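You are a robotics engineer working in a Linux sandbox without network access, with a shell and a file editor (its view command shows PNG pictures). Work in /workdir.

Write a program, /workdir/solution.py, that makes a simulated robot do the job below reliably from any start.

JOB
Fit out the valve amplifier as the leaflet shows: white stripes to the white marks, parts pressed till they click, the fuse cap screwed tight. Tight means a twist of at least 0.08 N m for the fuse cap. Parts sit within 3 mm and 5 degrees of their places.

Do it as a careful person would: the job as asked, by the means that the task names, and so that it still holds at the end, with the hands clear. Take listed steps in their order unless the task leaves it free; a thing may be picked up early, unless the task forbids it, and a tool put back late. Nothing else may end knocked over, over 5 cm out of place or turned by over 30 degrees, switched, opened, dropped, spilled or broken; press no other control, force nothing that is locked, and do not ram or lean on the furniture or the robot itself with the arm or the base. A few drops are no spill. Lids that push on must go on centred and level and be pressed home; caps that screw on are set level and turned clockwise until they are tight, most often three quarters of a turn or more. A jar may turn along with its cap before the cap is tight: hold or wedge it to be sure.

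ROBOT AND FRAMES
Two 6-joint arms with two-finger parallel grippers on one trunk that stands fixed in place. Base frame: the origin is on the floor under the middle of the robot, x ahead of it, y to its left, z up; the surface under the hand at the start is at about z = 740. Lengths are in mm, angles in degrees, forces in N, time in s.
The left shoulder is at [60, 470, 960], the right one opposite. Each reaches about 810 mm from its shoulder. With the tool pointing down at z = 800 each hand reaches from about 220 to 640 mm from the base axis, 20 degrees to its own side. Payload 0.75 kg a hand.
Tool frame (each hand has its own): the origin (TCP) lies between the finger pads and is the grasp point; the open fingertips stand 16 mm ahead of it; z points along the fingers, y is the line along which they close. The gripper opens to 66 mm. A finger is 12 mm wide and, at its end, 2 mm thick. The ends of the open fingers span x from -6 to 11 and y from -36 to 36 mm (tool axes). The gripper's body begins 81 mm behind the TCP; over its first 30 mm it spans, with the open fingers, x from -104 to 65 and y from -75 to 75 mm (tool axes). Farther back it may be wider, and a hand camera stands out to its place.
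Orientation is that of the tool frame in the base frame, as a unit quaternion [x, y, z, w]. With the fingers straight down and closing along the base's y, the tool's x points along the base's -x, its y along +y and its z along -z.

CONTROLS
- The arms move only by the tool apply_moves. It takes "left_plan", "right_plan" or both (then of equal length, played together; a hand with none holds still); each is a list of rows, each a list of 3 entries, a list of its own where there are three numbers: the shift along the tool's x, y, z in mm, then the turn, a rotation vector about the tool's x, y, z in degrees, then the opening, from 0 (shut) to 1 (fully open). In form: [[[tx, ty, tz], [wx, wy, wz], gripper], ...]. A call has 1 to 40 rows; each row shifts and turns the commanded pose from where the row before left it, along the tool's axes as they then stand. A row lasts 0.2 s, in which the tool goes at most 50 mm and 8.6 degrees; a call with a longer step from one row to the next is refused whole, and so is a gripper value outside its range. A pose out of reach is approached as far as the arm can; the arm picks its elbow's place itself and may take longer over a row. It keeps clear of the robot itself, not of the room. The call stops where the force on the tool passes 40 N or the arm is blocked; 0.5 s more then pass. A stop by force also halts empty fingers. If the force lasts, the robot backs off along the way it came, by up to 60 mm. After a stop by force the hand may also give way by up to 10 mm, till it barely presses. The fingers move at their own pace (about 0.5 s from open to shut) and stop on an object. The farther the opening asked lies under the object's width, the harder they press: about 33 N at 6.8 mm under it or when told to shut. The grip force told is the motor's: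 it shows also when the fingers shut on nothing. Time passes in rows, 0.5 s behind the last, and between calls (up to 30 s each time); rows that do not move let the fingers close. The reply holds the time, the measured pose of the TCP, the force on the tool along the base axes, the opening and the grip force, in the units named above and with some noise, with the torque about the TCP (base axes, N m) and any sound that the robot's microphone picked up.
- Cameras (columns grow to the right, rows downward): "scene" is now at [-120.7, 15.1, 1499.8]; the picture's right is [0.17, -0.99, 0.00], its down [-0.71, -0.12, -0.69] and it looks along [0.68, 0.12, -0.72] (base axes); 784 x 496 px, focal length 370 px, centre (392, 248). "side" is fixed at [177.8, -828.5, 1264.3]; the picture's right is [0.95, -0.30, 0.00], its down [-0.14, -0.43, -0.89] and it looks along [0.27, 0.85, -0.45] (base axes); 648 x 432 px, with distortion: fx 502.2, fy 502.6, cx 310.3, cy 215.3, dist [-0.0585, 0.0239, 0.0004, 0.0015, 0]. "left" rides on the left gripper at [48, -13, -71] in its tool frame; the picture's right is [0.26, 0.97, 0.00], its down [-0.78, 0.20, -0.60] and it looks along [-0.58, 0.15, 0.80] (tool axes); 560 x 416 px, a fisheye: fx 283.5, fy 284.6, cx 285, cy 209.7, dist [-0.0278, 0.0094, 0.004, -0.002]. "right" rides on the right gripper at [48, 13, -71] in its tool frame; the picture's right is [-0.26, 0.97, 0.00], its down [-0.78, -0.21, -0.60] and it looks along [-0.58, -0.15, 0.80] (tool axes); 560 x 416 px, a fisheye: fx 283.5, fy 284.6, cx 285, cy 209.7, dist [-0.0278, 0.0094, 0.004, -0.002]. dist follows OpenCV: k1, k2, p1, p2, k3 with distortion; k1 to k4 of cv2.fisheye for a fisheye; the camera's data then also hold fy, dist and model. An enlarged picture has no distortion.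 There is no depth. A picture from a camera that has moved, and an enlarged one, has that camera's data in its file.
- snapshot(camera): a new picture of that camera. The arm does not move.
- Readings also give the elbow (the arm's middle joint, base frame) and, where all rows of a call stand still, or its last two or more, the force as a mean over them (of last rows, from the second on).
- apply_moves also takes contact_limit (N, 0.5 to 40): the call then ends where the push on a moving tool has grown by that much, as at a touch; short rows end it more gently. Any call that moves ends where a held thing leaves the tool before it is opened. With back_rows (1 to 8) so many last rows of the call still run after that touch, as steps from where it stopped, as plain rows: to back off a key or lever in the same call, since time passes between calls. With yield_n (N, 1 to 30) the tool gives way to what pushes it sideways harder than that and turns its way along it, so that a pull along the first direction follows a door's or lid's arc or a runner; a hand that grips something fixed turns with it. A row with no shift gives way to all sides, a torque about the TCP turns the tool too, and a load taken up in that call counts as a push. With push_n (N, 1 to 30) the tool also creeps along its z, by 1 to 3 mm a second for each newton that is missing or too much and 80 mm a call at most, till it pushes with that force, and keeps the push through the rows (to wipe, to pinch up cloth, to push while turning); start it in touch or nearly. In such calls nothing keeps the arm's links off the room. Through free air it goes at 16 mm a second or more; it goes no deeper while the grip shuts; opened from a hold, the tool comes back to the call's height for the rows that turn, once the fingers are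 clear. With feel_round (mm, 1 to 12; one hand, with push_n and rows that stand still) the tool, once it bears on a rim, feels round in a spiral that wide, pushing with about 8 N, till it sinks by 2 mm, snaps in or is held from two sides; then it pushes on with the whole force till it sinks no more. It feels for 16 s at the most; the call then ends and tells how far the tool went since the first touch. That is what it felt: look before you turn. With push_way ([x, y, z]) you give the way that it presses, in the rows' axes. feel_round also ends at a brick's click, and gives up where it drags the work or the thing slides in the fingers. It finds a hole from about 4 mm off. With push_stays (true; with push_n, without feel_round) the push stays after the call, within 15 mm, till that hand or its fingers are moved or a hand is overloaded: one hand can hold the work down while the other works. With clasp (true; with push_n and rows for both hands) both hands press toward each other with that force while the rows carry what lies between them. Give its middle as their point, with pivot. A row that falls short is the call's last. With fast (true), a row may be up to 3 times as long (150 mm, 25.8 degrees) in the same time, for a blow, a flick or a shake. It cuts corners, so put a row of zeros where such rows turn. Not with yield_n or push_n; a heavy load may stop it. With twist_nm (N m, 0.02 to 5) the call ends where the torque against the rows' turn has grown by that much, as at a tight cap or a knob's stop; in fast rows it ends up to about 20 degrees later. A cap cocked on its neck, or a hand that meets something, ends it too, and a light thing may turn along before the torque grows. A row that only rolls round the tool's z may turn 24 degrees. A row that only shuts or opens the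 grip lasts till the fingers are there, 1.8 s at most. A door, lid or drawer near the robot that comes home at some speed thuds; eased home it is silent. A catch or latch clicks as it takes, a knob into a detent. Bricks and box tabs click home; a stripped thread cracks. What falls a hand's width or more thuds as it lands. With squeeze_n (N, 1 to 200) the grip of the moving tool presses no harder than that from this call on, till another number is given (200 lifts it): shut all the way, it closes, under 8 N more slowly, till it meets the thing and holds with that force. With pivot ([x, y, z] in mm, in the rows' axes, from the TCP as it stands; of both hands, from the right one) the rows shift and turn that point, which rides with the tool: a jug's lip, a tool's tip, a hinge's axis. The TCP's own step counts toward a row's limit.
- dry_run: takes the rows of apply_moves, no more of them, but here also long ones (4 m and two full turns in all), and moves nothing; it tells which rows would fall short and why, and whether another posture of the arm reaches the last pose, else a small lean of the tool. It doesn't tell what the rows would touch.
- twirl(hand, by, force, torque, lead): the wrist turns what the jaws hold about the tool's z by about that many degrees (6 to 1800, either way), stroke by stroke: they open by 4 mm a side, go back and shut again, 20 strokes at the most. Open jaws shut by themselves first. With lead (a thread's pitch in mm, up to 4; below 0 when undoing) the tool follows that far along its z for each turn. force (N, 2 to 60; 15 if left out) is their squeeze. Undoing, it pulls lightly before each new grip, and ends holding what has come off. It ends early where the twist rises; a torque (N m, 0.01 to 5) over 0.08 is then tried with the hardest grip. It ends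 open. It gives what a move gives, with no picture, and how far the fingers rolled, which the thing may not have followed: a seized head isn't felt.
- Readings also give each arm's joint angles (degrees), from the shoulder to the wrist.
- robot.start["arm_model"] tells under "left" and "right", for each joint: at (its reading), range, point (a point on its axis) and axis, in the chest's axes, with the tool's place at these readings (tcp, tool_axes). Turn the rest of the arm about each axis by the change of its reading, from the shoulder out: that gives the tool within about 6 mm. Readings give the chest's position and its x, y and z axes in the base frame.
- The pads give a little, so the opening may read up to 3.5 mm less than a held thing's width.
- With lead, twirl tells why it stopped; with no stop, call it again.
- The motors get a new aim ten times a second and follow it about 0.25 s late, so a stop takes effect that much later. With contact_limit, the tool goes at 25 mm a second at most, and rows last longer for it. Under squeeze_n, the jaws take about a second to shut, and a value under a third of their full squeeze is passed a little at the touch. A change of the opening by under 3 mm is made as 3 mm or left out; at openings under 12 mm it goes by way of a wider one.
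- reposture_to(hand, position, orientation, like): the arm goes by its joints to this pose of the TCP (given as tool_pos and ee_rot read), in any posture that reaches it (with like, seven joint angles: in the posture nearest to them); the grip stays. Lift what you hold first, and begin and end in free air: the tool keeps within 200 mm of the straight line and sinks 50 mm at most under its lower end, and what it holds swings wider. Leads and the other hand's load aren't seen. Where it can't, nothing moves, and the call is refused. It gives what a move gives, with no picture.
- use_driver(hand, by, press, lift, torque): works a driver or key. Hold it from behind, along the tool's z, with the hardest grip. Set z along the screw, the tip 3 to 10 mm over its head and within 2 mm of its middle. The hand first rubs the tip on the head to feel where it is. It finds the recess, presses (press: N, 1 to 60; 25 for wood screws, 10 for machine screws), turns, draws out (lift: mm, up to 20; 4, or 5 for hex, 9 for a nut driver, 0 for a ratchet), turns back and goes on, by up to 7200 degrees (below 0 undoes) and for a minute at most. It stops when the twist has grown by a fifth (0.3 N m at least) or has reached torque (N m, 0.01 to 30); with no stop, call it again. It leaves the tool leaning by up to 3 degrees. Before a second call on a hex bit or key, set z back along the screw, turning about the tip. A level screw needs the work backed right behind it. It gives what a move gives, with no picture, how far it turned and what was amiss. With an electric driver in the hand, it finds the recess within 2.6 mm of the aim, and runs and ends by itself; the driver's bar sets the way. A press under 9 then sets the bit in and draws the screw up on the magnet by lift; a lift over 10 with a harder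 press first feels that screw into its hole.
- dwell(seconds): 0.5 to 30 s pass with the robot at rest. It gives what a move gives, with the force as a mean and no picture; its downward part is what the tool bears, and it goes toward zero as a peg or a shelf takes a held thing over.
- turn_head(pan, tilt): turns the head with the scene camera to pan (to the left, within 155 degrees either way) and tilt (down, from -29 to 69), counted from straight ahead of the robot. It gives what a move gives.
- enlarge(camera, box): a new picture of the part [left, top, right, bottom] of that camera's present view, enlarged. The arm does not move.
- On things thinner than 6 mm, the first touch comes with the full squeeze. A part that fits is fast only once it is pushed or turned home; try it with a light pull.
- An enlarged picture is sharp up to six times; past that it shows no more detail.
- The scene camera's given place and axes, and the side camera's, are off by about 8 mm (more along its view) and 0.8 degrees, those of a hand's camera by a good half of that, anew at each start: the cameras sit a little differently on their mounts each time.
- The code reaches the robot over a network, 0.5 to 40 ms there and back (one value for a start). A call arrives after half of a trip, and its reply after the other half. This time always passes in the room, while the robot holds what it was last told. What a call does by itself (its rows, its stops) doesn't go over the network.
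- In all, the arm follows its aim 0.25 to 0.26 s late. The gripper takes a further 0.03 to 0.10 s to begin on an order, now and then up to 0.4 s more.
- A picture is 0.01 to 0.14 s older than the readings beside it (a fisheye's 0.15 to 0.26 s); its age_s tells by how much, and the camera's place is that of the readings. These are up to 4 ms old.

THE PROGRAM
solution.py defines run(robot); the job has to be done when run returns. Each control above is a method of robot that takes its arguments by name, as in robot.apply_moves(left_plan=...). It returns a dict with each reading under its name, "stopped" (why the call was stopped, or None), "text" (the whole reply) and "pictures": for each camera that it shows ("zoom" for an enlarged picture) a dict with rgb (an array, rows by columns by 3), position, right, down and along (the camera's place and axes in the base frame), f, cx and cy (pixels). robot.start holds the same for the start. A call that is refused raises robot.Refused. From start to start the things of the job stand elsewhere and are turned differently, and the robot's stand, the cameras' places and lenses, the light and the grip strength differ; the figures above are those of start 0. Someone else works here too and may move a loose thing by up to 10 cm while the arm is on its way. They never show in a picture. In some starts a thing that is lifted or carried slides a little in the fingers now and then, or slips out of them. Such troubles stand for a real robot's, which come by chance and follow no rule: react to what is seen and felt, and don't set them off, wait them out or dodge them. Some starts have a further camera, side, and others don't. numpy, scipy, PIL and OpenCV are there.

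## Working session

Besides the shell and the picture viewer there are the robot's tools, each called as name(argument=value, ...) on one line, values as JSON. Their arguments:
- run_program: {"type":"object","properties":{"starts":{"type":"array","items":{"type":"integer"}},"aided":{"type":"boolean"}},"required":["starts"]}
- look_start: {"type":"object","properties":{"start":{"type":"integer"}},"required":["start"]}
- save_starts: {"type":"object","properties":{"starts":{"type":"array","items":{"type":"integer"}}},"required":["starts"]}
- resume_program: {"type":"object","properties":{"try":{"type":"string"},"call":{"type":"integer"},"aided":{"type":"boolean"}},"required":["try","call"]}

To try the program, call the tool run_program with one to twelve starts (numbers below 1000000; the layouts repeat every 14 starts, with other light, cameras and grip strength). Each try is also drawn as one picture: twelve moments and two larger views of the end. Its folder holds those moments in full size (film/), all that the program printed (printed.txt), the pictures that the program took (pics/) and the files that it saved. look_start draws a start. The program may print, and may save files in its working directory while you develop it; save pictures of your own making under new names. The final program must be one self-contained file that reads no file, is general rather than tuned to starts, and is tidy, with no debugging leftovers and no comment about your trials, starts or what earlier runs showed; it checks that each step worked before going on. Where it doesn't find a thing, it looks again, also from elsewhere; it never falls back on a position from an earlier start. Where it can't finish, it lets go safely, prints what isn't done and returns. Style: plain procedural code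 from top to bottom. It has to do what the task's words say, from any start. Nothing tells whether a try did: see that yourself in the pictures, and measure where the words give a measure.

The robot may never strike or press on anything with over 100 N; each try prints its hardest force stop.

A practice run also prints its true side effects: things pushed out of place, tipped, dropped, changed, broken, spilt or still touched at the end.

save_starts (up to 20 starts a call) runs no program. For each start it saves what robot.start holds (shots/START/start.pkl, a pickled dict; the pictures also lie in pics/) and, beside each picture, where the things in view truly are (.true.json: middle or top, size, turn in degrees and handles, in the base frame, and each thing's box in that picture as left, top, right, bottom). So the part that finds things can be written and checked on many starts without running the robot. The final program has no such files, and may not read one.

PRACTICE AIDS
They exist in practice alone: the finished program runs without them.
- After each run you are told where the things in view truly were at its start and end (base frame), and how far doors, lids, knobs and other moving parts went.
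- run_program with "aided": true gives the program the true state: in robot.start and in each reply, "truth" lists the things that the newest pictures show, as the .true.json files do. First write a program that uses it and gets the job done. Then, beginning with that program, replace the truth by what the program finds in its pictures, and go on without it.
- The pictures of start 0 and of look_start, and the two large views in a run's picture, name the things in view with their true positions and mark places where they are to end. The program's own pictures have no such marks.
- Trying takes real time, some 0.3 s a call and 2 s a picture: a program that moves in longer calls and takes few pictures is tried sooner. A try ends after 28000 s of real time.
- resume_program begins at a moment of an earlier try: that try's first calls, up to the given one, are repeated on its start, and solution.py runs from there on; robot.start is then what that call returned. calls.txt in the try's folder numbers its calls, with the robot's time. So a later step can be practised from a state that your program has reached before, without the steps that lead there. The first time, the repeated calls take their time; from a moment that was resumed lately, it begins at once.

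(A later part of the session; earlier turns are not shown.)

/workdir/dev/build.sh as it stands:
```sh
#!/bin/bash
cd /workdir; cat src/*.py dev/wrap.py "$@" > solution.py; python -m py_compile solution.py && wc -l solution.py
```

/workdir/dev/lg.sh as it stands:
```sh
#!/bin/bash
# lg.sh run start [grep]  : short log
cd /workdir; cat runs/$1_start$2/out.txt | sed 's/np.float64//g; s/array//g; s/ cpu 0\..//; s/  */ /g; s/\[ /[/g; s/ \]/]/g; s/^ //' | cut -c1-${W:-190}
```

```bash
cd /workdir; cat src/80_fit.py dev/tr.py dev/wrap.py dev/sum.py
```

```text
# ---------------------------------------------------------------------------------------------
# Fitting parts
# ---------------------------------------------------------------------------------------------
FEELING = np.vstack([np.zeros((3, 3)), ring_points(1, 0, 4)[[0, 2, 1, 3]], ring_points(1.8, 0, 5)])
TRIES = 3
TIGHT = 0.14        # N m


def loose(kind):
    """The loose parts of a kind; one that has fallen on the chassis comes first."""
    if not any(part.kind is kind for part in world.loose):
        search(kind)
    parts = [part for part in world.loose if part.kind is kind]
    return [part for part in parts if on_deck(kind, part.pose)] or parts


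def take(job):
    """Get a part into a hand that can fit it: directly, by way of the other hand, or after setting it down anew."""
    seats = {hand: seat_grasps(hand, job) for hand in HANDS}
    for detour in (7, 14, 22, 30):
        def choose(hand, part):
            if not upright(part):
                return picks_across(hand, part)
            moves = picks_to_move(hand, part) if job.kind is not FUSE else []
            for option in moves:
                option.cost += seats[hand][1].min(initial=5) + detour
            return picks_to_fit(hand, part, seats[hand]) + moves

        make_room(loose(job.kind), choose)
        option = pick_up(loose(job.kind), choose)
        passed = not upright(option.part) and pass_on(option.hand, job)
        hand = OTHER[option.hand] if passed else option.hand
        if option.fits or passed and job.kind in LONG + [FUSE]:
            return hand
        set_down(hand, job)
    raise Trouble(f"no hand can fit the {job.kind.name}")


def seat_view(camera, job):
    """A view of the chassis round a job's seat."""
    around = np.clip(job.pose[:3, 3] * [1, 1, 0] + ring_points(110, 0, 8), (-150, -100, 0), (150, 100, 0))
    return chassis_view(camera, world.chassis, np.vstack([around, ball(carry(job.pose, Z * (job.rims[0] + 30)), 25)]))


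def chassis_fit(view, job):
    loads = [solid for hand, arm in arms.items() if arm.load for solid in placed(tool(hand), solids_of(arm.load))]
    return fit([Record(**{**vars(view), "covers": view.covers + loads})], chassis_outline, world.chassis,
               freedom(world.chassis @ job.pose, (4, 4, 3), (1, 1, 1)), 4)


def chassis_seen(hand, job):
    """The chassis' pose as a hand's camera shows it round a job's seat."""
    found = chassis_fit(seat_view(hand, job), job)
    if found.score < 0.4:
        raise Trouble("the chassis is not where it was")
    return found.pose


def views_of_load(hand, job):
    """The chassis' pose, and views of the load over it from the hand and from the head that agree on that pose."""
    check_hold(hand)
    chassis, load = chassis_seen(hand, job), arms[hand].load
    views = [part_view(hand, load.kind, tool(hand) @ load.pose, 10), seat_view("scene", job)]
    found = chassis_fit(views[1], job)
    views[1].camera = chassis @ inv(found.pose) @ views[1].camera
    for view in views:
        view.covers += placed(chassis, CHASSIS_SOLIDS + bodies(world.fitted))
    return chassis, views[:1 + (found.score > 0.4)]


def line_up(hand, job):
    """Bring the load over its seat, and tell the seat's pose on the chassis, turned as suits the arm."""
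    load = arms[hand].load
    if job.kind.pins and not find_stripe(hand, np.arange(-157.5, 180, 45), 2):
        raise Trouble(f"the stripe of the {job.kind.name} is not to be seen")
    spins = np.array([rz(spin) for spin in SPINS.get(job.kind, [0])])
    cost = seat_costs(hand, job, spins @ inv(load.pose))
    if not np.isfinite(cost.min()):
        load.tries = TRIES
        raise Trouble(f"the seat of the {job.kind.name} is out of reach")
    place = job.pose @ spins[cost.argmin()]
    park(OTHER[hand])
    travel(hand, posture(hand, world.chassis @ place @ shift(z=job.rims[0] + 16) @ inv(load.pose), 0), 2)
    return place


def height_over(hand, seat):
    return (inv(seat) @ tool(hand) @ arms[hand].load.pose)[2, 3]


def bear_down(hand, seat, height, force=0):
    """Move the load down its seat's axis to a height, pressing with a force on top of that."""
    load = arms[hand].load
    path = line(hand, seat @ shift(z=height_over(hand, seat)) @ inv(load.pose), seat @ shift(z=height) @ inv(load.pose), 2)
    pushes = [jacobian(hand, q, load.pose[:3, 3])[:, :3] @ (-force * seat[:3, 2]) for q in path]
    play({hand: rows_along(hand, path, pushes)})
    return height_over(hand, seat)


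def sinks_past(hand, seat, rim):
    """Lower the load gently along the seat's axis; tell whether it goes past the height of a rim."""
    load = arms[hand].load
    above = seat @ shift(z=rim + 3.5) @ inv(load.pose)
    straight(hand, above, 5)
    settle_at(hand, above, load.pose[:3, 3], 0.5, 4)
    return any(bear_down(hand, seat, rim - 3.5, force) < rim - 2 for force in (0, 2, 4))


def pass_rim(hand, job, place, rim):
    """Get the load past a rim, measuring it anew after each miss; tell the seat's pose."""
    load = arms[hand].load
    for offset in FEELING:
        chassis, views = views_of_load(hand, job)
        pose, score = load_seen(hand, views)
        if score < 0.25:
            raise Trouble(f"the {load.kind.name} is not to be seen in the hand")
        shifted, load.pose = differs(load.kind, pose, load.pose, 12, 10), pose
        if shifted:
            raise Trouble(f"the {load.kind.name} has shifted in the hand")
        seat = chassis @ place @ shift(*offset)
        if sinks_past(hand, seat, rim):
            chassis, views = views_of_load(hand, job)
            pose, score = load_seen(hand, views)
            miss = inv(chassis @ place) @ tool(hand) @ pose
            if score > 0.25 and norm(miss[:2, 3]) < 4 and miss[2, 3] < rim and angle(miss[:3, 2], Z) < 12:
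                return seat @ rz(-heading(miss[:3, 0]) * (load.kind in KNOBS))
        straight(hand, seat @ shift(z=rim + 12) @ inv(load.pose), 4, 2)
    raise Trouble(f"the {load.kind.name} does not go into its seat")


def press_home(hand, job, seat, forces):
    """Press the load into its seat, harder and harder, till it clicks or, if it has no click, is down."""
    height = bear_down(hand, seat, job.stop - 2)
    for force in forces:
        if "snap" in state.heard or height < job.stop + (-6 if job.clicks else 1):
            break
        height = bear_down(hand, seat, max(height - 5, job.stop - 4), force)
    bear_down(hand, seat, height - 0.1)


def press_on_top(job):
    """Press a part that stands in its seat home with shut fingertips."""
    rows, holds = grasps([job.kind.height], range(-36, 37, 6), range(0, 360, 15), [TIP[2]])
    poses = world.chassis @ job.pose @ shift(z=8) @ holds
    best = {hand: best_pose(hand, poses, (rows[:, 1] / 12) ** 2, 0, [lifted(35), lifted(-10)]) for hand in HANDS}
    hand = min(HANDS, key=lambda hand: best[hand][1])
    if best[hand][1] > 40:
        raise Trouble(f"the top of the {job.kind.name} is out of reach")
    park(OTHER[hand])
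    grip(hand, 0)
    travel(hand, posture(hand, shift(z=35) @ poses[best[hand][0]], 0), 2)
    seat, hold = chassis_seen(hand, job) @ job.pose, holds[best[hand][0]]
    straight(hand, seat @ shift(z=job.stop + 10) @ hold, 6)
    settle_at(hand, seat @ shift(z=job.stop + 10) @ hold, TIP)
    arms[hand].load = Record(pose=inv(hold))
    try:
        press_home(hand, job, seat, (8, 14, 20, 25, 29) if job.clicks else (5,))
    finally:
        arms[hand].load = None
    withdraw(hand)
    return hand


def seat_error(camera, job):
    """How far above its seat the camera shows a fitted part; infinite if it doesn't show it there."""
    T = world.chassis @ job.pose @ shift(z=job.stop)
    view = part_view(camera, job.kind, T, 45)
    view.covers += placed(world.chassis, CHASSIS_SOLIDS + [solid for other in world.fitted if other is not job
                                                           for solid in solids_of(other)])
    found = fit([view], job.kind.outline, T, freedom(T, (1.5, 1.5, 4), (1, 1, 0)), 4)
    return (inv(T) @ found.pose)[2, 3] if found.score > 0.3 else np.inf


def seat_part(hand, job):
    """Put the load into its seat, press it in and let go."""
    load = arms[hand].load
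    load.tries += 1
    place = line_up(hand, job)
    state.heard = ""
    for rim in job.rims:
        seat = pass_rim(hand, job, place, rim)
    world.fitted.append(job)
    try:
        press_home(hand, job, seat, (5, 10, 15, 20, 25) if job.clicks else (4,))
    finally:
        arms[hand].load = None
        map_room()
    grip(hand, load.width + 10)
    withdraw(hand)


def fit_part(job):
    """Fit a part and make sure that it is home: by its click, or if it has none, by the look of it."""
    hand = next((hand for hand in HANDS if arms[hand].load), None)
    if job not in world.fitted:
        hand = hand or take(job)
        seat_part(hand, job)
    for _ in range(3):
        if job.clicks and "snap" in state.heard:
            return
        error = seat_error(hand, job) if hand else np.inf
        if error > 10:
            park(*HANDS)
            error = seat_error("scene", job)
        if error < 3.5 and not job.clicks:
            return
        if error > 10:
            world.fitted.remove(job)
            raise Trouble(f"the {job.kind.name} is not in its seat")
        hand = press_on_top(job)
    raise Trouble(f"the {job.kind.name} does not go home")


def tighten(job):
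    """Screw the cap down, stroke by stroke, till two strokes running end at a twist that makes it tight."""
    holds = np.array([job.pose @ shift(z=19) @ rz(-turn) @ DOWN @ shift(*-PAD) for turn in np.arange(0, 360, 7.5)])
    hand = min(HANDS, key=lambda hand: np.median(strain(posture(hand, world.chassis @ holds))))

    def stroke(chassis):
        path = posture(hand, chassis @ holds, 0)
        path = np.roll(path, -np.nan_to_num(np.abs(path[:, 5] + 146 * SIDE[hand]), nan=360).argmin(), 0)[:40]
        if np.isnan(path).any():
            raise Trouble("the fuse cap is out of reach")
        return path

    park(OTHER[hand])
    arms[hand].opening = 40
    travel(hand, stroke(shift(z=40) @ world.chassis)[0], 2)
    path, stops = stroke(chassis_seen(hand, job)), 0
    start = forward(hand, path[0])
    straight(hand, start, 6)
    for _ in range(8):
        follow({hand: paced(hand, [joints(hand), path[0]], spin=8.2)})
        settle_at(hand, start, PAD, 1, 3)
        if grip(hand, 0, 28) < 2 * CAP.radius - 6:
            raise Trouble("the fuse cap is not on its holder")
        stops = stops + 1 if play({hand: rows_along(hand, path[1:])}, twist_nm=TIGHT) else 0
        grip(hand, 38)
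        if stops == 2:
            return withdraw(hand)
    raise Trouble("the fuse cap does not get tight")
traced('check_chassis',lambda r:(round(r,1),d6(world.chassis)))
traced('choose_handles',lambda r,g:r and [(h,carry(o.hold,PAD).round(),int(acos(-o.hold[2,2])),round(float(o.cost),1)) for h,o in r.items()])
def hs(H): return 'z%.0f t%.0f turn%.0f'%(carry(H,PAD)[2],atan2(H[2,0],-H[2,2]),heading(H[:3,1]))
traced('pick_up',lambda o,*a:(o.part.kind.name,o.hand,hs(o.hold),'cost %.1f'%o.cost,o.fits,o.part.pose[:3,3],'q',joints(o.hand)))
traced('close_on',lambda r,h,k,T,w:(r,arms[h].width))
traced('plan_handover',lambda o,*a:o and (hs(o.hold),'cost %.1f'%o.cost,o.pose[:3,3]))
traced('stripe_turn',lambda r,s,*a:(round(float(wrap(r[0])),1),int(r[1]),[(round(float(np.nanmax(np.r_[x,0])),2),int(wrap(TURNS[np.nan_to_num(x).argmax()]))) for x in s]))
traced('end_is_closed',lambda r,view,T:(r,np.ptp(np.percentile(np.log(sample(view.rgb,project(view,carry(T,np.vstack([ring_points(r,76,24) for r in (3,6,9,12,14)])))).mean(-1)+10),(5,95)))))
traced('bear_down',lambda r,h,seat,*a:(d6(inv(seat)@tool(h)@arms[h].load.pose),'F',force(h),'w',arms[h].width))
traced('line_up',lambda r,h,job:(hs(inv(arms[h].load.pose)),'q',joints(h)))
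traced('set_down',lambda r,*a,**k:world.loose[-1].pose[:3,3]); traced('drag',lambda r,g:(d6(world.chassis),[arms[h].width for h in HANDS]))
traced('press_home',lambda r,*a:state.heard); traced('press_on_top'); traced('find_stripe',lambda r,*a:r); traced('seat_error',lambda r,*a:r); traced('search'); traced('make_room'); traced('roll_aside',lambda r,p,w:w)
traced('tighten',lambda r,j:state.reading['right_wrist_torque']+state.reading['left_wrist_torque'])
_fit_part,_seat_part,_tighten,_play=fit_part,seat_part,tighten,play
def fit_part(job):
    log('======== JOB',JOBS.index(job),job.kind.name); checkpoint('job %d'%JOBS.index(job)); DEV.job=job
    return _fit_part(job)
def seat_part(hand,job):
    checkpoint('taken'); r=_seat_part(hand,job); true_offset(job.kind,job.pose,'END'); return r
def tighten(job):
    checkpoint('tighten'); r=_tighten(job); true_offset(job.kind,job.pose,'TIGHT'); return r
def play(plans,*a,**k):
    r=_play(plans,*a,**k)
    if 'twist_nm' in k: log('  stroke',r,[(arms[h].width,joints(h)[5].round(),state.reading[h+'_wrist_torque']) for h in plans])
    return r
_load_seen,_views_of_load,_sinks_past=load_seen,views_of_load,sinks_past
def views_of_load(hand,job):
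    c,v=_views_of_load(hand,job); DEV.seat=c@job.pose; return c,v
def load_seen(hand,views):
    p=_load_seen(hand,views)
    r=p; p=r[0]
    if sys._getframe(1).f_code.co_name=='pass_rim':
        m=inv(DEV.seat)@tool(hand)@p; log('  twist %.1f'%heading(m[:3,0])) if arms[hand].load.kind in KNOBS else 0; log('  LOAD views',len(views),'foot',m[:3,3],'lean',np.degrees(m[:2,2]),'change',d6(inv(arms[hand].load.pose)@p))
    return r
traced('sinks_past',lambda r,*a:r); traced('lies_as_it_did',lambda r,h:(r,round(arms[h].load.score,2),hs(inv(arms[h].load.pose)))); traced('find_load',lambda r,h:hs(inv(arms[h].load.pose))); traced('look_down',lambda r,*a:bool(r))
_look_closely,_matched=look_closely,matched
def matched(view,*a):
    r=_matched(view,*a)
    if hasattr(view,'id'): DEV.found.append(r)
    return r
def look_closely(hand,part):
    DEV.found=[]; T0=part.pose
    try: return _look_closely(hand,part)
    finally: log('look_closely v%d'%DEV.views,part.kind.name,part.stance,' '.join('%d/%d%s'%(100*b.edges,100*b.score,b.stance[0]) for b in sorted(DEV.found,key=lambda b:-b.score)[:3]),'moved',(middle_of(part.kind,part.pose)-middle_of(part.kind,T0)).round(),int(angle(T0[:3,2],part.pose[:3,2])))
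_stripe_signs=stripe_signs
def stripe_signs(view,kind,T):
    dump(dict(T=T,kind=kind,covers=view.covers),'v/%03d_stripe.pkl'%view.id); return _stripe_signs(view,kind,T)
_run=run
@session
def run(robot): _run(robot)
def go_on(ck,last=99,tight=False):
    @session
    def run(robot):
        resume(robot,'/workdir/runs/'+ck)
        if tight: persist(tighten,JOBS[2])
        for job in JOBS[:last+1]:
            if job in world.fitted: continue
            persist(fit_part,job)
            if job.kind is CAP: persist(tighten,job)
        clear_hands()
    return run

# ======================= development wrappers =======================
import pickle, time, os, sys, io, contextlib, traceback, builtins
np.set_printoptions(precision=1, suppress=True, linewidth=220)
cv2.setNumThreads(1)
KINDS={k.name:k for k in SEARCH_ORDER}
def d6(T): return np.r_[T[:3,3],turn_of(T)]
DEV=Record(calls=0,views=0,out=None,ims=[],truth=None)
def log(*a):
    DEV.out.write('%6.1f #%d '%(state.reading['time'] if hasattr(state,'reading') else 0,DEV.calls)+' '.join(('%.2f'%x if isinstance(x,float) else str(x)) for x in a)+'\n'); DEV.out.flush()
def print(*a):
    e=sys.exc_info()[1]
    if e is not None and not isinstance(e,Trouble): log('EXCEPTION',traceback.format_exc()); builtins.print('EXCEPTION')
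    log('PRINT',*a); builtins.print(*a)
class Proxy:
    def __init__(s,r): s.r=r; s.start=r.start; s.Refused=r.Refused
    def __getattr__(s,n):
        f=getattr(s.r,n)
        def g(**k):
            DEV.calls+=1
            r=f(**k)
            odd=[l for l in r['text'].splitlines() if not any(l.startswith(p) for p in ('stops so far','time','left joints','right joints','left_','right_','chest','head pan','truth'))] if n not in('enlarge','snapshot') else []
            if odd or r.get('stopped'): log('  TEXT',n,r.get('stopped'),' | '.join(odd)[:400])
            if 'truth' in r: DEV.truth=r['truth']
            return r
        return g
class Pk(pickle.Pickler):
    def persistent_id(s,o):
        if isinstance(o,Record) and hasattr(o,'profile'): return o.name
    def reducer_override(s,o):
        if isinstance(o,Record): return (dict,(),None,None,iter([kv for kv in vars(o).items() if kv[0]!='view']+[('__rec__',1)]))
        return NotImplemented
class Up(pickle.Unpickler):
    def persistent_load(s,n): return KINDS[n]
def revive(o,memo):
    if id(o) in memo: return memo[id(o)]
    if isinstance(o,dict):
        if '__rec__' in o:
            r=memo[id(o)]=Record(); vars(r).update({k:revive(v,memo) for k,v in o.items() if k!='__rec__'}); return r
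        return {k:revive(v,memo) for k,v in o.items()}
    if isinstance(o,(list,tuple)): return type(o)(revive(v,memo) for v in o)
    return o
def dump(o,name):
    with open(name,'wb') as f: Pk(f).dump(o)
def undump(name): return revive(Up(open(name,'rb')).load(),{})
def snapshot_state():
    return dict(state={k:v for k,v in vars(state).items() if k not in('robot','reading','lenses')},lenses={c:{k:(v if k!='rgb' else v.shape) for k,v in l.items()} for c,l in state.lenses.items()},
                world={k:v for k,v in vars(world).items() if k!='heights'},arms=arms,calls=DEV.calls,views=DEV.views)
def checkpoint(tag):
    dump(snapshot_state(),'ck%04d.pkl'%DEV.calls); log('CHECKPOINT',tag)
def restore(name):
    D=undump(name); vars(state).update(D['state']); vars(world).update(D['world']); arms.update(D['arms'])
    state.lenses={c:{**l,'rgb':np.zeros(l['rgb'],np.uint8)} for c,l in D['lenses'].items()}
    DEV.calls,DEV.views=D['calls'],D['views']
    world.fitted=[next(j for j in JOBS if j.kind is f.kind and np.allclose(j.pose,f.pose)) for f in world.fitted]
    if not hasattr(state,'gains'): state.gains=pickle.load(open(os.path.dirname(name)+'/gains.pkl','rb'))
    for p in world.loose: p.edges=0
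    if hasattr(world,'backdrop'): map_room()
def overlay(view,items):
    im=np.ascontiguousarray(np.clip(view.raw,0,255).astype(np.uint8)).copy()
    for outline,T,col in items:
        for p in trace(view,outline,T,np.zeros((1,6))).pixels: cv2.circle(im,(int(p[0]*16),int(p[1]*16)),13,col,-1,cv2.LINE_AA,4)
    return im
def keep_image(name,im): cv2.imwrite(name,im[...,::-1],[cv2.IMWRITE_JPEG_QUALITY,92])
_look,_fit=look,fit
def look(camera,points):
    v=_look(camera,points); DEV.views+=1; v.id=DEV.views; v.items=[]; v.cam=camera
    os.makedirs('v',exist_ok=True)
    dump(dict(png=cv2.imencode('.png',np.clip(np.asarray(v.raw)+.5,0,255).astype(np.uint8))[1],camera=v.camera,f=v.f,centre=v.centre,covers=v.covers,cam=camera,tools={h:tool(h) for h in HANDS},loads={h:arms[h].load for h in HANDS},
              chassis=getattr(world,'chassis',None),fitted=world.fitted,loose=world.loose,by=sys._getframe(1).f_code.co_name,call=DEV.calls),'v/%03d.pkl'%v.id)
    return v
def fit(views,outline,T,twists,*a,**k):
    r=_fit(views,outline,T,twists,*a,**k); v=views[0]
    if hasattr(v,'id'):
        who=sys._getframe(1).f_code.co_name
        if who!='matched': log('  fit v%d %s %s score %.2f sup %d'%(v.id,v.cam,who,r.score,r.support),'moved',d6(inv(T)@r.pose))
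        for v in views:
            im=overlay(v,[(outline,r.pose,(255,255,0))]); cv2.putText(im,'%d %s %.2f'%(v.id,who,r.score),(4,16),0,.55,(255,255,0),1,cv2.LINE_AA); keep_image('v/%03d.jpg'%v.id,im)
            dump(dict(T=T,pose=r.pose,covers=v.covers,camera=v.camera),'v/%03d_%s.pkl'%(v.id,who))
    return r
_find_parts=find_parts
def find_parts(plan,wanted,*a):
    t=time.process_time(); parts=_find_parts(plan,wanted,*a); plan.free=None
    keep_image('survey%04d.jpg'%DEV.calls,np.rot90(overlay(plan,[(p.kind.outline,p.pose,(255,255,0)) for p in parts]+[(lambda e,st=st:tray_edges(st),T,(255,0,0)) for T,st in zip(world.trays,(STANDS,FUSE_STAND))])))
    log('survey %.0fs'%(time.process_time()-t),len(parts),'of',len(wanted),' '.join('%s/%s%d(%d,%d)'%(p.kind.name[:7],p.stance[0],p.score*100,*p.pose[:2,3]) for p in parts)); return parts
def traced(name,show=lambda r,*a,**k:''):
    f=globals()[name]
    def g(*a,**k):
        t=time.process_time(); r=f(*a,**k); log(name,[x if isinstance(x,(str,int)) else round(x,1) for x in a if isinstance(x,(str,int,float))],show(r,*a,**k),'cpu %.1f'%(time.process_time()-t)); return r
    globals()[name]=g
def force(h): return np.array(state.reading[h+'_wrist_force'])
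def _init(s,*a): Exception.__init__(s,*a); log('TROUBLE',*a,'in',[f.name for f in traceback.extract_stack()[-7:-1] if f.name!='g'])
Trouble.__init__=_init
def session(body):
    def run(robot):
        DEV.out=open('out.txt','w')
        try: body(Proxy(robot))
        except Exception: log('CRASH',traceback.format_exc()); builtins.print('CRASH',traceback.format_exc()[-300:])
        log('END cpu',time.process_time())
    return run
def resume(robot,name):
    state.robot=robot; restore(name); note(robot.start)
def true_offset(kind,seat_local,tag=''):
    if 'truth' not in state.robot.start: return
    tr=state.robot.snapshot(camera='scene').get('truth')
    if not tr: return
    tr=tr if isinstance(tr,list) else tr['things']
    ch=[t for t in tr if 'chassis' in t['name']][0]; C=shift(*ch['centre'][:2],DECK)@rz(ch['yaw'])
    own=[t for t in tr if t['name'].endswith(kind.name)]
    if not own: return log('TRUE none')
    t=min(own,key=lambda t:norm((carry(inv(C@seat_local),t['centre']))[:2]))
    log('TRUE',tag,kind.name,'foot',carry(inv(C@seat_local),t['centre'])-Z*(kind.height-kind.pins)/2,'yaw',wrap(t['yaw']-ch['yaw']),'tilt',t['tilt'])
# sum.py run : one summary per start
import sys,glob,re
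for d in sorted(glob.glob('/workdir/runs/%s_start*'%sys.argv[1]),key=lambda d:int(d.split('start')[1])):
    L=open(d+'/out.txt').read().splitlines(); out=[]; job=''
    misses={}
    for l in L:
        m=re.search(r'#(\d+) =+ JOB (\d+) (.*)',l)
        if m: job=m[2]+m[3][:5]
        if 'sinks_past' in l: misses.setdefault(job,[]).append('+' if 'True' in l else '-')
        if 'TROUBLE' in l or 'EXCEPTION' in l or 'CRASH' in l: out.append('  %s %s'%(job,re.sub(r" in \[.*, '(\w+)', '(\w+)'\]",r' @\1.\2',l[7:].replace('TROUBLE ',''))[:130]))
        if 'press_on_top' in l or 'roll_aside' in l or 'search [' in l: out.append('  %s %s'%(job,l[7:60]))
    print(d.split('/')[-1],L[-1].strip(),'|',' '.join(k+''.join(v) for k,v in misses.items() if '-' in v or len(v)>1+(k[:1]=='0' or 'scree' in k)))
    if out: print('\n'.join(out[:14]))
```

```bash
cd /workdir; sh dev/build.sh dev/tr.py
```

```text
2806 solution.py
```

run_program(starts=[142,146])

```text
start 142: the program ran to its end; ended at 1427 s after 813 calls; force stops 0; side effects: none; picture: runs/034_start142/film.png
truly, at the start (base frame, mm): amplifier chassis middle [524.0, 44.0, 789.0], turned -168.0 degrees; fuse middle [555.0, -180.0, 764.0], turned -90.0 degrees; transformer cover middle [609.0, -327.0, 776.0], turned -83.0 degrees; large valve middle [568.0, 254.0, 768.0], turned -27.0 degrees; large valve middle [647.0, 421.0, 767.0], turned -114.0 degrees; brown-based valve middle [713.0, 403.0, 765.0], turned 122.0 degrees; small valve middle [685.0, 319.0, 758.0], turned 158.0 degrees; small valve middle [543.0, 397.0, 758.0], turned -172.0 degrees; valve screen middle [367.0, 306.0, 758.0], turned -165.0 degrees; valve screen middle [456.0, 365.0, 766.0], turned -80.0 degrees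; capacitor middle [680.0, -209.0, 763.0], turned -175.0 degrees; capacitor middle [633.0, -242.0, 763.0], turned 124.0 degrees; grey knob middle [422.0, -145.0, 757.0], turned 15.0 degrees; black knob middle [496.0, -254.0, 757.0], turned -153.0 degrees; grey knob middle [281.0, -265.0, 749.0], turned 11.0 degrees; fuse cap middle [520.0, -337.0, 760.0], turned 5.0 degrees
truly, at the end (base frame, mm): amplifier chassis middle [394.0, 26.0, 789.0], turned 179.0 degrees; fuse middle [275.0, -34.0, 804.0], turned 120.0 degrees; transformer cover middle [497.0, -28.0, 816.0], turned -2.0 degrees; large valve middle [434.0, 38.0, 848.0], turned 180.0 degrees; large valve middle [354.0, 39.0, 848.0], turned 180.0 degrees; brown-based valve middle [423.0, -34.0, 838.0], turned 179.0 degrees; small valve middle [289.0, 45.0, 824.0], turned 179.0 degrees; small valve middle [499.0, 43.0, 824.0], turned 179.0 degrees; valve screen middle [289.0, 45.0, 826.0], turned -164.0 degrees; valve screen middle [499.0, 43.0, 826.0], turned -23.0 degrees; capacitor middle [320.0, -35.0, 818.0], turned 46.0 degrees; capacitor middle [368.0, -36.0, 818.0], turned 134.0 degrees; grey knob middle [319.0, 97.0, 800.0], turned 179.0 degrees; black knob middle [394.0, 96.0, 800.0], turned 179.0 degrees; grey knob middle [469.0, 95.0, 800.0], turned 179.0 degrees; fuse cap middle [275.0, -34.0, 813.0], turned -168.0 degrees
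Trouble: the fuse cap does not go home.
The amplifier is fitted out.

start 146: the program ran to its end; ended at 1431 s after 784 calls; force stops 0; side effects: none; picture: runs/034_start146/film.png
truly, at the start (base frame, mm): amplifier chassis middle [550.0, 60.0, 789.0], turned -90.0 degrees; fuse middle [567.0, -172.0, 764.0], turned -89.0 degrees; transformer cover middle [572.0, -293.0, 776.0], turned -137.0 degrees; large valve middle [528.0, 446.0, 767.0], turned 42.0 degrees; large valve middle [685.0, 267.0, 768.0], turned -179.0 degrees; brown-based valve middle [675.0, 366.0, 762.0], turned 143.0 degrees; small valve middle [557.0, 251.0, 762.0], turned -140.0 degrees; small valve middle [624.0, 416.0, 758.0], turned 175.0 degrees; valve screen middle [453.0, 365.0, 766.0], turned 39.0 degrees; valve screen middle [353.0, 465.0, 758.0], turned 80.0 degrees; capacitor middle [691.0, -313.0, 763.0], turned 147.0 degrees; capacitor middle [677.0, -209.0, 763.0], turned 73.0 degrees; grey knob middle [334.0, -69.0, 749.0], turned 38.0 degrees; black knob middle [375.0, -346.0, 749.0], turned -81.0 degrees; grey knob middle [457.0, -346.0, 757.0], turned 164.0 degrees; fuse cap middle [616.0, -165.0, 760.0], turned 57.0 degrees
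truly, at the end (base frame, mm): amplifier chassis middle [339.0, 55.0, 789.0], turned -91.0 degrees; fuse middle [400.0, -64.0, 804.0], turned -179.0 degrees; transformer cover middle [393.0, 158.0, 816.0], turned 89.0 degrees; large valve middle [328.0, 95.0, 848.0], turned -91.0 degrees; large valve middle [327.0, 15.0, 848.0], turned -91.0 degrees; brown-based valve middle [400.0, 84.0, 838.0], turned -90.0 degrees; small valve middle [320.0, -50.0, 824.0], turned -91.0 degrees; small valve middle [323.0, 160.0, 824.0], turned -90.0 degrees; valve screen middle [320.0, -50.0, 826.0], turned -152.0 degrees; valve screen middle [323.0, 160.0, 826.0], turned 61.0 degrees; capacitor middle [401.0, -19.0, 818.0], turned -60.0 degrees; capacitor middle [401.0, 29.0, 818.0], turned 40.0 degrees; grey knob middle [269.0, -19.0, 800.0], turned -90.0 degrees; black knob middle [269.0, 56.0, 800.0], turned -91.0 degrees; grey knob middle [270.0, 131.0, 800.0], turned -91.0 degrees; fuse cap middle [400.0, -64.0, 813.0], turned -43.0 degrees
Trouble: the fuse cap does not go home.
The amplifier is fitted out.
```

```bash
cd /workdir; python dev/sum.py 034; sh dev/lg.sh 034 142 | sed -n '/JOB 2/,/JOB 3/p' | head -120
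```

```text
034_start142 1427.2 #813 END cpu 232.06 | 0trans+-+ 8scree+++
  2fuse  #180 press_on_top []  cpu 0.6
  2fuse  #188 press_on_top []  cpu 0.4
  2fuse  #197 press_on_top []  cpu 0.5
  2fuse  #197 the fuse cap does not go home @fit_part.fit_part
034_start146 1431.4 #784 END cpu 275.78 | 6small-+ 14grey -+
  2fuse  #212 press_on_top []  cpu 0.4
  2fuse  #220 press_on_top []  cpu 0.4
  2fuse  #228 press_on_top []  cpu 0.3
  2fuse  #228 the fuse cap does not go home @fit_part.fit_part
245.0 #144 ======== JOB 2 fuse cap
245.0 #144 CHECKPOINT job 2
245.0 #144 make_room [] 
248.8 #146 look_closely v56 fuse cap standing 68/68s 35/35i moved [1. 1. 1.] 0
254.5 #150 close_on ['right', (26.0)] (True, 24.8)
256.2 #151 pick_up [] ('fuse cap', 'right', 'z15 t-0 turn-30', 'cost 0.3', True, ([520.9, -335.8, 749.1]), 'q', ([15.9, 36.1, 87.6, 0.4, 55.5, 135.6]))
256.2 #151 CHECKPOINT taken
262.2 #152 line_up ['right'] ('z16 t0 turn-30', 'q', ([64. , 32.8, 80.6, -0.3, 66.8, 4.7]))
262.2 #153 fit v57 right chassis_fit score 0.85 sup 101 moved [-0.4 0.7 -0.3 0.3 0.4 -0.1]
262.2 #155 fit v59 scene chassis_fit score 0.89 sup 258 moved [0. -0.1 0.1 0. -0. 0.]
262.2 #155 fit v58 right load_seen score 0.81 sup 44 moved [0.4 0.6 -0.4 0.5 -0.5 -0.]
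262.2 #155 LOAD views 2 foot [-0.2 0.1 37.5] lean [-0.7 -0.4] change [0.4 0.6 -0.4 0.5 -0.5 -0.]
269.7 #161 bear_down ['right', 16.5, 0] (([0.2, -0.9, 17.5, -0.4, 0.1, -0.1]), 'F', ([0.9, 1.5, 3.6]), 'w', 24.8)
269.7 #161 sinks_past ['right', 20] True
269.7 #162 fit v60 right chassis_fit score 0.84 sup 106 moved [-0.4 1.2 -1.3 0.3 0.2 -0.1]
269.7 #164 fit v62 scene chassis_fit score 0.91 sup 233 moved [0. -0. 0. 0. -0. -0.]
269.7 #164 fit v61 right load_seen score 0.74 sup 39 moved [0. 0. 0.1 -0. -0.1 0.]
269.7 #164 LOAD views 2 foot [0.4 -1.2 18.1] lean [0.2 0.4] change [0. 0. 0.1 -0. -0.1 0.]
273.0 #165 bear_down ['right', 4] (([-0.7, -1.5, 8.2, -0.4, 0.3, -0.]), 'F', ([-0.2, -0.3, 9.6]), 'w', 24.8)
274.3 #166 bear_down ['right', (3.2), 4] (([-0.6, -1.5, 8.1, -0.4, 0.2, 0.]), 'F', ([-0.4, -2.1, 12.2]), 'w', 24.8)
275.2 #167 bear_down ['right', (8.0)] (([-0.4, -1.2, 8.1, -0.3, 0.1, 0.]), 'F', ([1.9, 3.9, 3.2]), 'w', 24.8)
275.2 #167 press_home ['right'] 
277.8 #170 fit v63 right seat_error score 0.78 sup 35 moved [0.4 1. 4.1 0. -0.4 0.]
277.8 #170 seat_error ['right'] 4.13
287.3 #174 fit v64 left chassis_fit score 0.79 sup 98 moved [0.2 -1.1 -0.6 -0. 0.1 0.1]
293.2 #178 bear_down ['left', 4] (([-1.2, -0.2, 5.9, -0. , 0.1, 0.1]), 'F', ([0.7, -1.3, 9.3]), 'w', 0.0)
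294.1 #179 bear_down ['left', (5.8)] (([-0. , -0.7, 6.2, -0.1, -0.1, -0.2]), 'F', ([3.9, -7. , -3.7]), 'w', 0.0)
294.1 #179 press_home ['left'] 
295.6 #180 press_on_top [] 
295.6 #181 fit v65 left seat_error score 0.78 sup 35 moved [0.7 -0.1 3.5 0.5 -0.1 -0.]
295.6 #181 seat_error ['left'] 3.51
297.8 #184 fit v66 left chassis_fit score 0.77 sup 96 moved [0.5 -1. -1.2 -0.1 0. 0.1]
301.7 #186 bear_down ['left', 4] (([0.4, -1.3, 6.3, -0.5, -0.1, 0.3]), 'F', ([0.3, 0.7, 10.5]), 'w', 0.0)
302.7 #187 bear_down ['left', (6.2)] (([-0.1, -1. , 6.4, -0.1, -0.2, -0.]), 'F', ([4.4, -9. , -3.5]), 'w', 0.0)
302.7 #187 press_home ['left'] 
304.2 #188 press_on_top [] 
304.2 #189 fit v67 left seat_error score 0.77 sup 35 moved [0.6 0.4 3.6 0.5 -0.1 -0.]
304.2 #189 seat_error ['left'] 3.60
306.3 #192 fit v68 left chassis_fit score 0.80 sup 103 moved [0.8 -2. -2. -0.2 0. 0.1]
310.5 #194 bear_down ['left', 4] (([-0.4, -0.2, 7.3, -0. , 0.1, -0.1]), 'F', ([2.1, -3.6, 11.8]), 'w', 0.0)
311.8 #195 bear_down ['left', (2.3), 5] (([-0.3, -0.2, 7.2, 0.1, -0.2, 0.1]), 'F', ([-1.7, 4.3, 13.9]), 'w', 0.0)
312.8 #196 bear_down ['left', (7.1)] (([-0.3, -0.3, 7.4, -0. , -0.1, -0.]), 'F', ([-3.3, 9.1, 2.4]), 'w', 0.0)
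312.8 #196 press_home ['left'] 
314.3 #197 press_on_top [] 
314.3 #197 TROUBLE the fuse cap does not go home in ['run', 'run', 'run', 'persist', 'fit_part', 'fit_part']
314.3 #197 PRINT Trouble: the fuse cap does not go home.
320.3 #201 fit v69 scene check_chassis score 0.90 sup 533 moved [0. 0. -0. 0. -0. -0.]
320.3 #201 check_chassis [] ((0.1), ([391.4, 25.9, 788. , 0. , 0. , 179.5]))
320.3 #207 survey 13s 12 of 12 capacit/l76(610,-258) capacit/l75(678,-179) black k/s82(494,-253) brown-b/l45(761,422) large v/l64(603,408) large v/l59(549,216) screen/l76(374,269) screen/l63
320.3 #207 ======== JOB 2 fuse cap
320.3 #207 CHECKPOINT job 2
320.3 #208 fit v76 scene seat_error score 0.76 sup 37 moved [0.8 -0. 1.3 -0. -0.4 -0.]
320.3 #208 seat_error ['scene'] 1.25
320.3 #208 CHECKPOINT tighten
342.3 #210 fit v77 left chassis_fit score 0.76 sup 130 moved [0.3 -1.2 -0.3 -0.2 0.3 0.1]
355.4 #214 stroke False [(24.4, (-143.0), [0.16, -0.07, 0.03])]
375.8 #219 stroke False [(24.8, (-143.0), [0.27, 0.05, 0.0])]
396.3 #224 stroke False [(24.9, (-143.0), [-0.06, 0.04, 0.02])]
407.4 #229 TEXT apply_moves stopped in row 29 (left hand): the torque grew by the amount asked; the commanded pose is now the measured one stopped in row 29 (left hand): the torque grew by t
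415.0 #230 stroke True [(24.4, (-60.0), [-0.12, -0.09, -0.02])]
424.1 #235 TEXT apply_moves stopped in row 3 (left hand): the torque grew by the amount asked; the commanded pose is now the measured one stopped in row 3 (left hand): the torque grew by the
425.8 #236 stroke True [(24.8, (146.0), [-0.08, -0.09, -0.01])]
428.0 #238 tighten [] [0.01, -0.03, 0.01, -0.2, -0.05, 0.01]
428.0 #238 ======== JOB 3 capacitor
```

View /workdir/runs/034_start142/film.png

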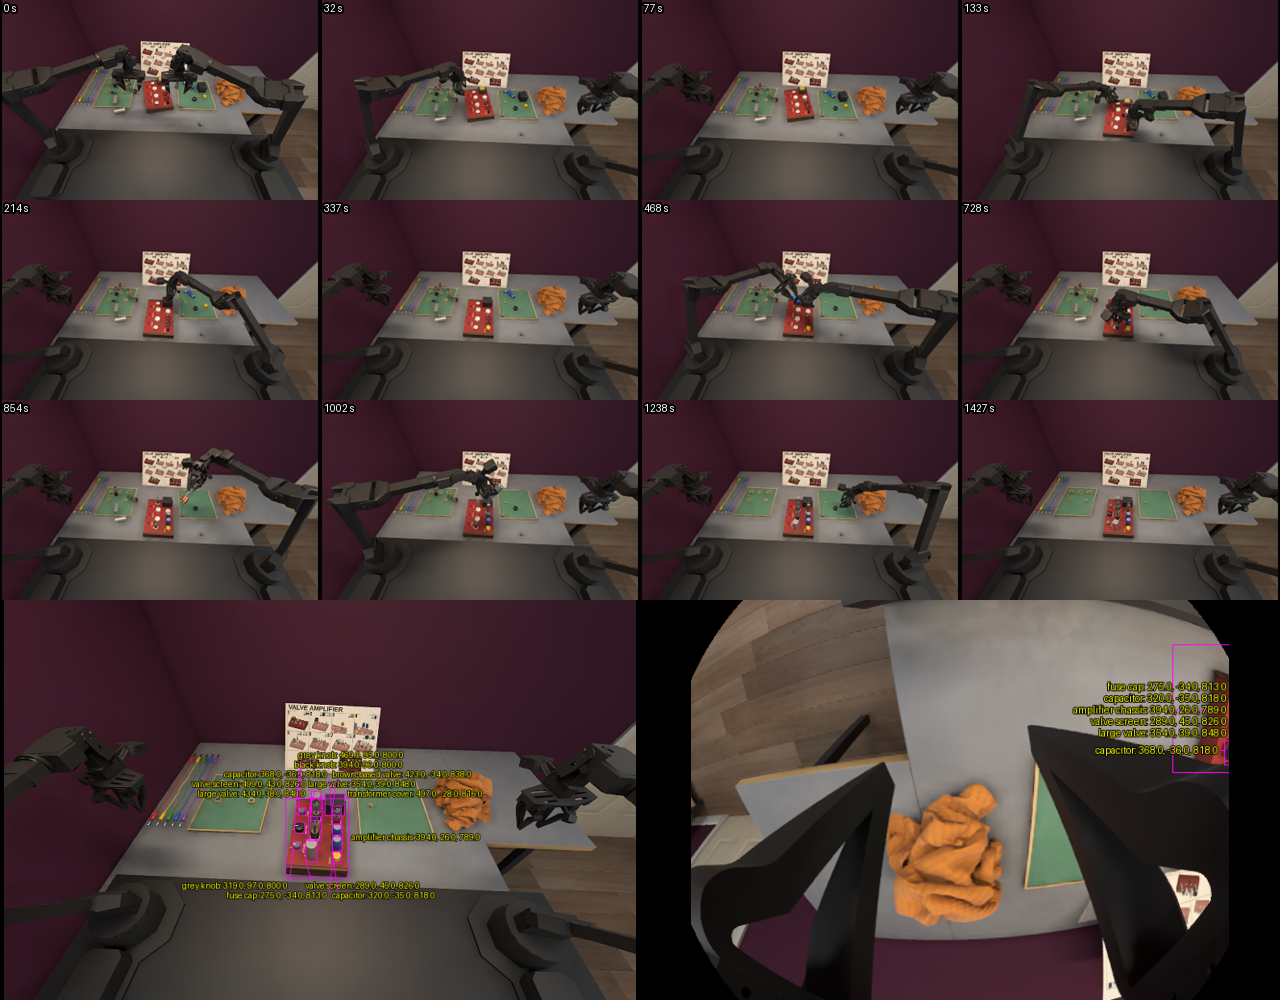

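```bash
cd /workdir; export OMP_NUM_THREADS=1 OPENBLAS_NUM_THREADS=1; python dev/sv.py 034:142:63,65,67,76 w=420 c=4; for r in 031_start43 031_start47 031_start50 031_start54 031_start49 031_start53 034_start146; do echo $r; grep -E "seat_error \[" runs/$r/out.txt | cut -c1-70; done; cat dev/off.py dev/sv.py
```

```text
031_start43
 232.8 #136 seat_error ['left'] 0.14 cpu 0.2
 268.4 #163 seat_error ['right'] 1.35 cpu 0.2
 297.0 #188 seat_error ['right'] 1.50 cpu 0.1
031_start47
 182.6 #111 seat_error ['right'] 0.54 cpu 0.1
 213.4 #135 seat_error ['right'] 0.71 cpu 0.1
 240.8 #157 seat_error ['right'] 0.66 cpu 0.1
 883.8 #517 seat_error ['right'] 1.89 cpu 0.1
031_start50
 237.5 #140 seat_error ['left'] 1.13 cpu 0.1
 271.4 #163 seat_error ['right'] 1.46 cpu 0.2
 299.1 #187 seat_error ['right'] 3.21 cpu 0.1
031_start54
 209.8 #124 seat_error ['left'] 0.23 cpu 0.1
 246.9 #153 seat_error ['right'] 2.70 cpu 0.2
 286.8 #191 seat_error ['right'] 1.63 cpu 0.1
031_start49
 288.7 #167 seat_error ['right'] -0.44 cpu 0.2
 319.9 #193 seat_error ['right'] -1.02 cpu 0.2
 352.4 #218 seat_error ['right'] 3.65 cpu 0.1
 369.9 #228 seat_error ['left'] 2.80 cpu 0.1
1177.7 #686 seat_error ['right'] 2.04 cpu 0.2
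031_start53
 249.1 #147 seat_error ['left'] 2.75 cpu 0.2
 287.0 #175 seat_error ['right'] 3.56 cpu 0.1
 299.7 #184 seat_error ['right'] 0.17 cpu 0.2
 331.6 #211 seat_error ['right'] 2.20 cpu 0.1
034_start146
 267.0 #144 seat_error ['left'] 2.34 cpu 0.2
 305.2 #169 seat_error ['right'] -0.34 cpu 0.2
 350.1 #204 seat_error ['right'] 4.54 cpu 0.2
 365.5 #213 seat_error ['right'] 5.47 cpu 0.2
 374.0 #221 seat_error ['right'] 4.63 cpu 0.1
 389.8 #239 seat_error ['scene'] 0.62 cpu 0.2
import sys; sys.path.insert(0,'/workdir')
import glob as _g
for _f in sorted(_g.glob('/workdir/src/*.py'))+['/workdir/dev/wrap.py']: exec(compile(open(_f).read(),_f,'exec'))
import glob, json
from PIL import Image
DEV.out=sys.stdout; print=builtins.print; fit=_fit; find_parts=_find_parts
def getview(run,i):
    D=undump('%s/v/%03d.pkl'%(rundir(run),i)); v=view_of(dict(rgb=cv2.imdecode(D['png'],1),f=D['f'],cx=D['centre'][0]+.5,cy=D['centre'][1]+.5),D['camera']); v.covers=D['covers']; v.D=D; return v
def rundir(r): return r if '/' in r else glob.glob('/workdir/runs/%s_start%s'%tuple(r.split(':')))[0]
def sheet(ims,out='/workdir/view/a.png',cols=3,w=None):
    if w: ims=[cv2.resize(i,(w,int(i.shape[0]*w/i.shape[1])),interpolation=cv2.INTER_AREA) for i in ims]
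    H=max(i.shape[0] for i in ims);W=max(i.shape[1] for i in ims);cols=min(cols,len(ims))
    M=np.zeros((H*((len(ims)+cols-1)//cols),W*cols,3),np.uint8)
    for k,i in enumerate(ims): M[(k//cols)*H:(k//cols)*H+i.shape[0],(k%cols)*W:(k%cols)*W+i.shape[1]]=i
    Image.fromarray(M).save(out)
import re
_gains={}
def gains_of(run):
    """white balance for runs that were recorded without one"""
    if run not in _gains:
        f=rundir(run)+'/gains.pkl'
        if os.path.exists(f): _gains[run]=pickle.load(open(f,'rb'))
        elif int(rundir(run).split('/')[-1][:3])>31: _gains[run]=dict(scene=1,left=1,right=1)
        else:
            G={}
            for i in range(3,18):
                v=getview(run,i); p='%s/v/%03d_camera_sighting.pkl'%(rundir(run),i)
                if v.D['by']=='chassis_view': G.setdefault(v.D['cam'],[]).append(table_colour(v,undump(p)['pose'] if os.path.exists(p) else v.camera@inv(camera_sighting(v,chassis_outline,v.D['chassis'],8,2.5,6).camera)))
            _gains[run]={c:100/np.median(g,0) for c,g in G.items()}; pickle.dump(_gains[run],open(f,'wb'))
    return _gains[run]
def bview(run,i):
    D=undump('%s/v/%03d.pkl'%(rundir(run),i)); v=view_of(dict(rgb=np.float32(cv2.imdecode(D['png'],1)*gains_of(run)[D['cam']]),f=D['f'],cx=D['centre'][0]+.5,cy=D['centre'][1]+.5),D['camera']); v.covers=D['covers']; v.D=D; return v
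def views_by(run,by):
    return [int(f[-7:-4]) for f in sorted(glob.glob(rundir(run)+'/v/[0-9][0-9][0-9].pkl')) if undump(f)['by']==by]
state.reading={'time':0}
RUNS=['031:43','031:46','031:47','031:49','031:50','031:53','031:54','024:28','024:30','024:31','024:34','024:37','024:38']
# usage: sv.py run:start:ids ... [w=400] [c=4] [raw]
import sys,glob,pickle,numpy as np,cv2,os
w,c,raw,ims=400,4,False,[]
class U(pickle.Unpickler):
    def persistent_load(s,n): return n
for a in sys.argv[1:]:
    if a.startswith('w='): w=int(a[2:])
    elif a.startswith('c='): c=int(a[2:])
    elif a=='raw': raw=not raw
    else:
        r,s,ids=a.split(':'); d=glob.glob('/workdir/runs/%s_start%s'%(r,s))[0]
        for part in ids.split(','):
            lo,*hi=map(int,part.split('-'))
            for i in range(lo,(hi or [lo])[0]+1):
                p='%s/v/%03d'%(d,i)
                if not os.path.exists(p+'.pkl'): continue
                if os.path.exists(p+'.jpg') and not raw: im=cv2.imread(p+'.jpg')
                else: im=cv2.imdecode(U(open(p+'.pkl','rb')).load()['png'],1)[...,::-1].copy(); cv2.putText(im,str(i),(4,16),0,.55,(0,255,255),1)
                h,ww=im.shape[:2]
                if ww>h: im=im[:,(ww-h)//2:(ww+h)//2] if 'wide' not in os.environ else im
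                ims.append(im)
ims=[cv2.resize(i,(w,int(i.shape[0]*w/i.shape[1])),interpolation=cv2.INTER_AREA) for i in ims]
H=max(i.shape[0] for i in ims); c=min(c,len(ims)); M=np.zeros((H*((len(ims)+c-1)//c),w*c,3),np.uint8)
for k,i in enumerate(ims): M[k//c*H:k//c*H+i.shape[0],k%c*w:k%c*w+w]=i
cv2.imwrite('/workdir/view/a.png',M)
```

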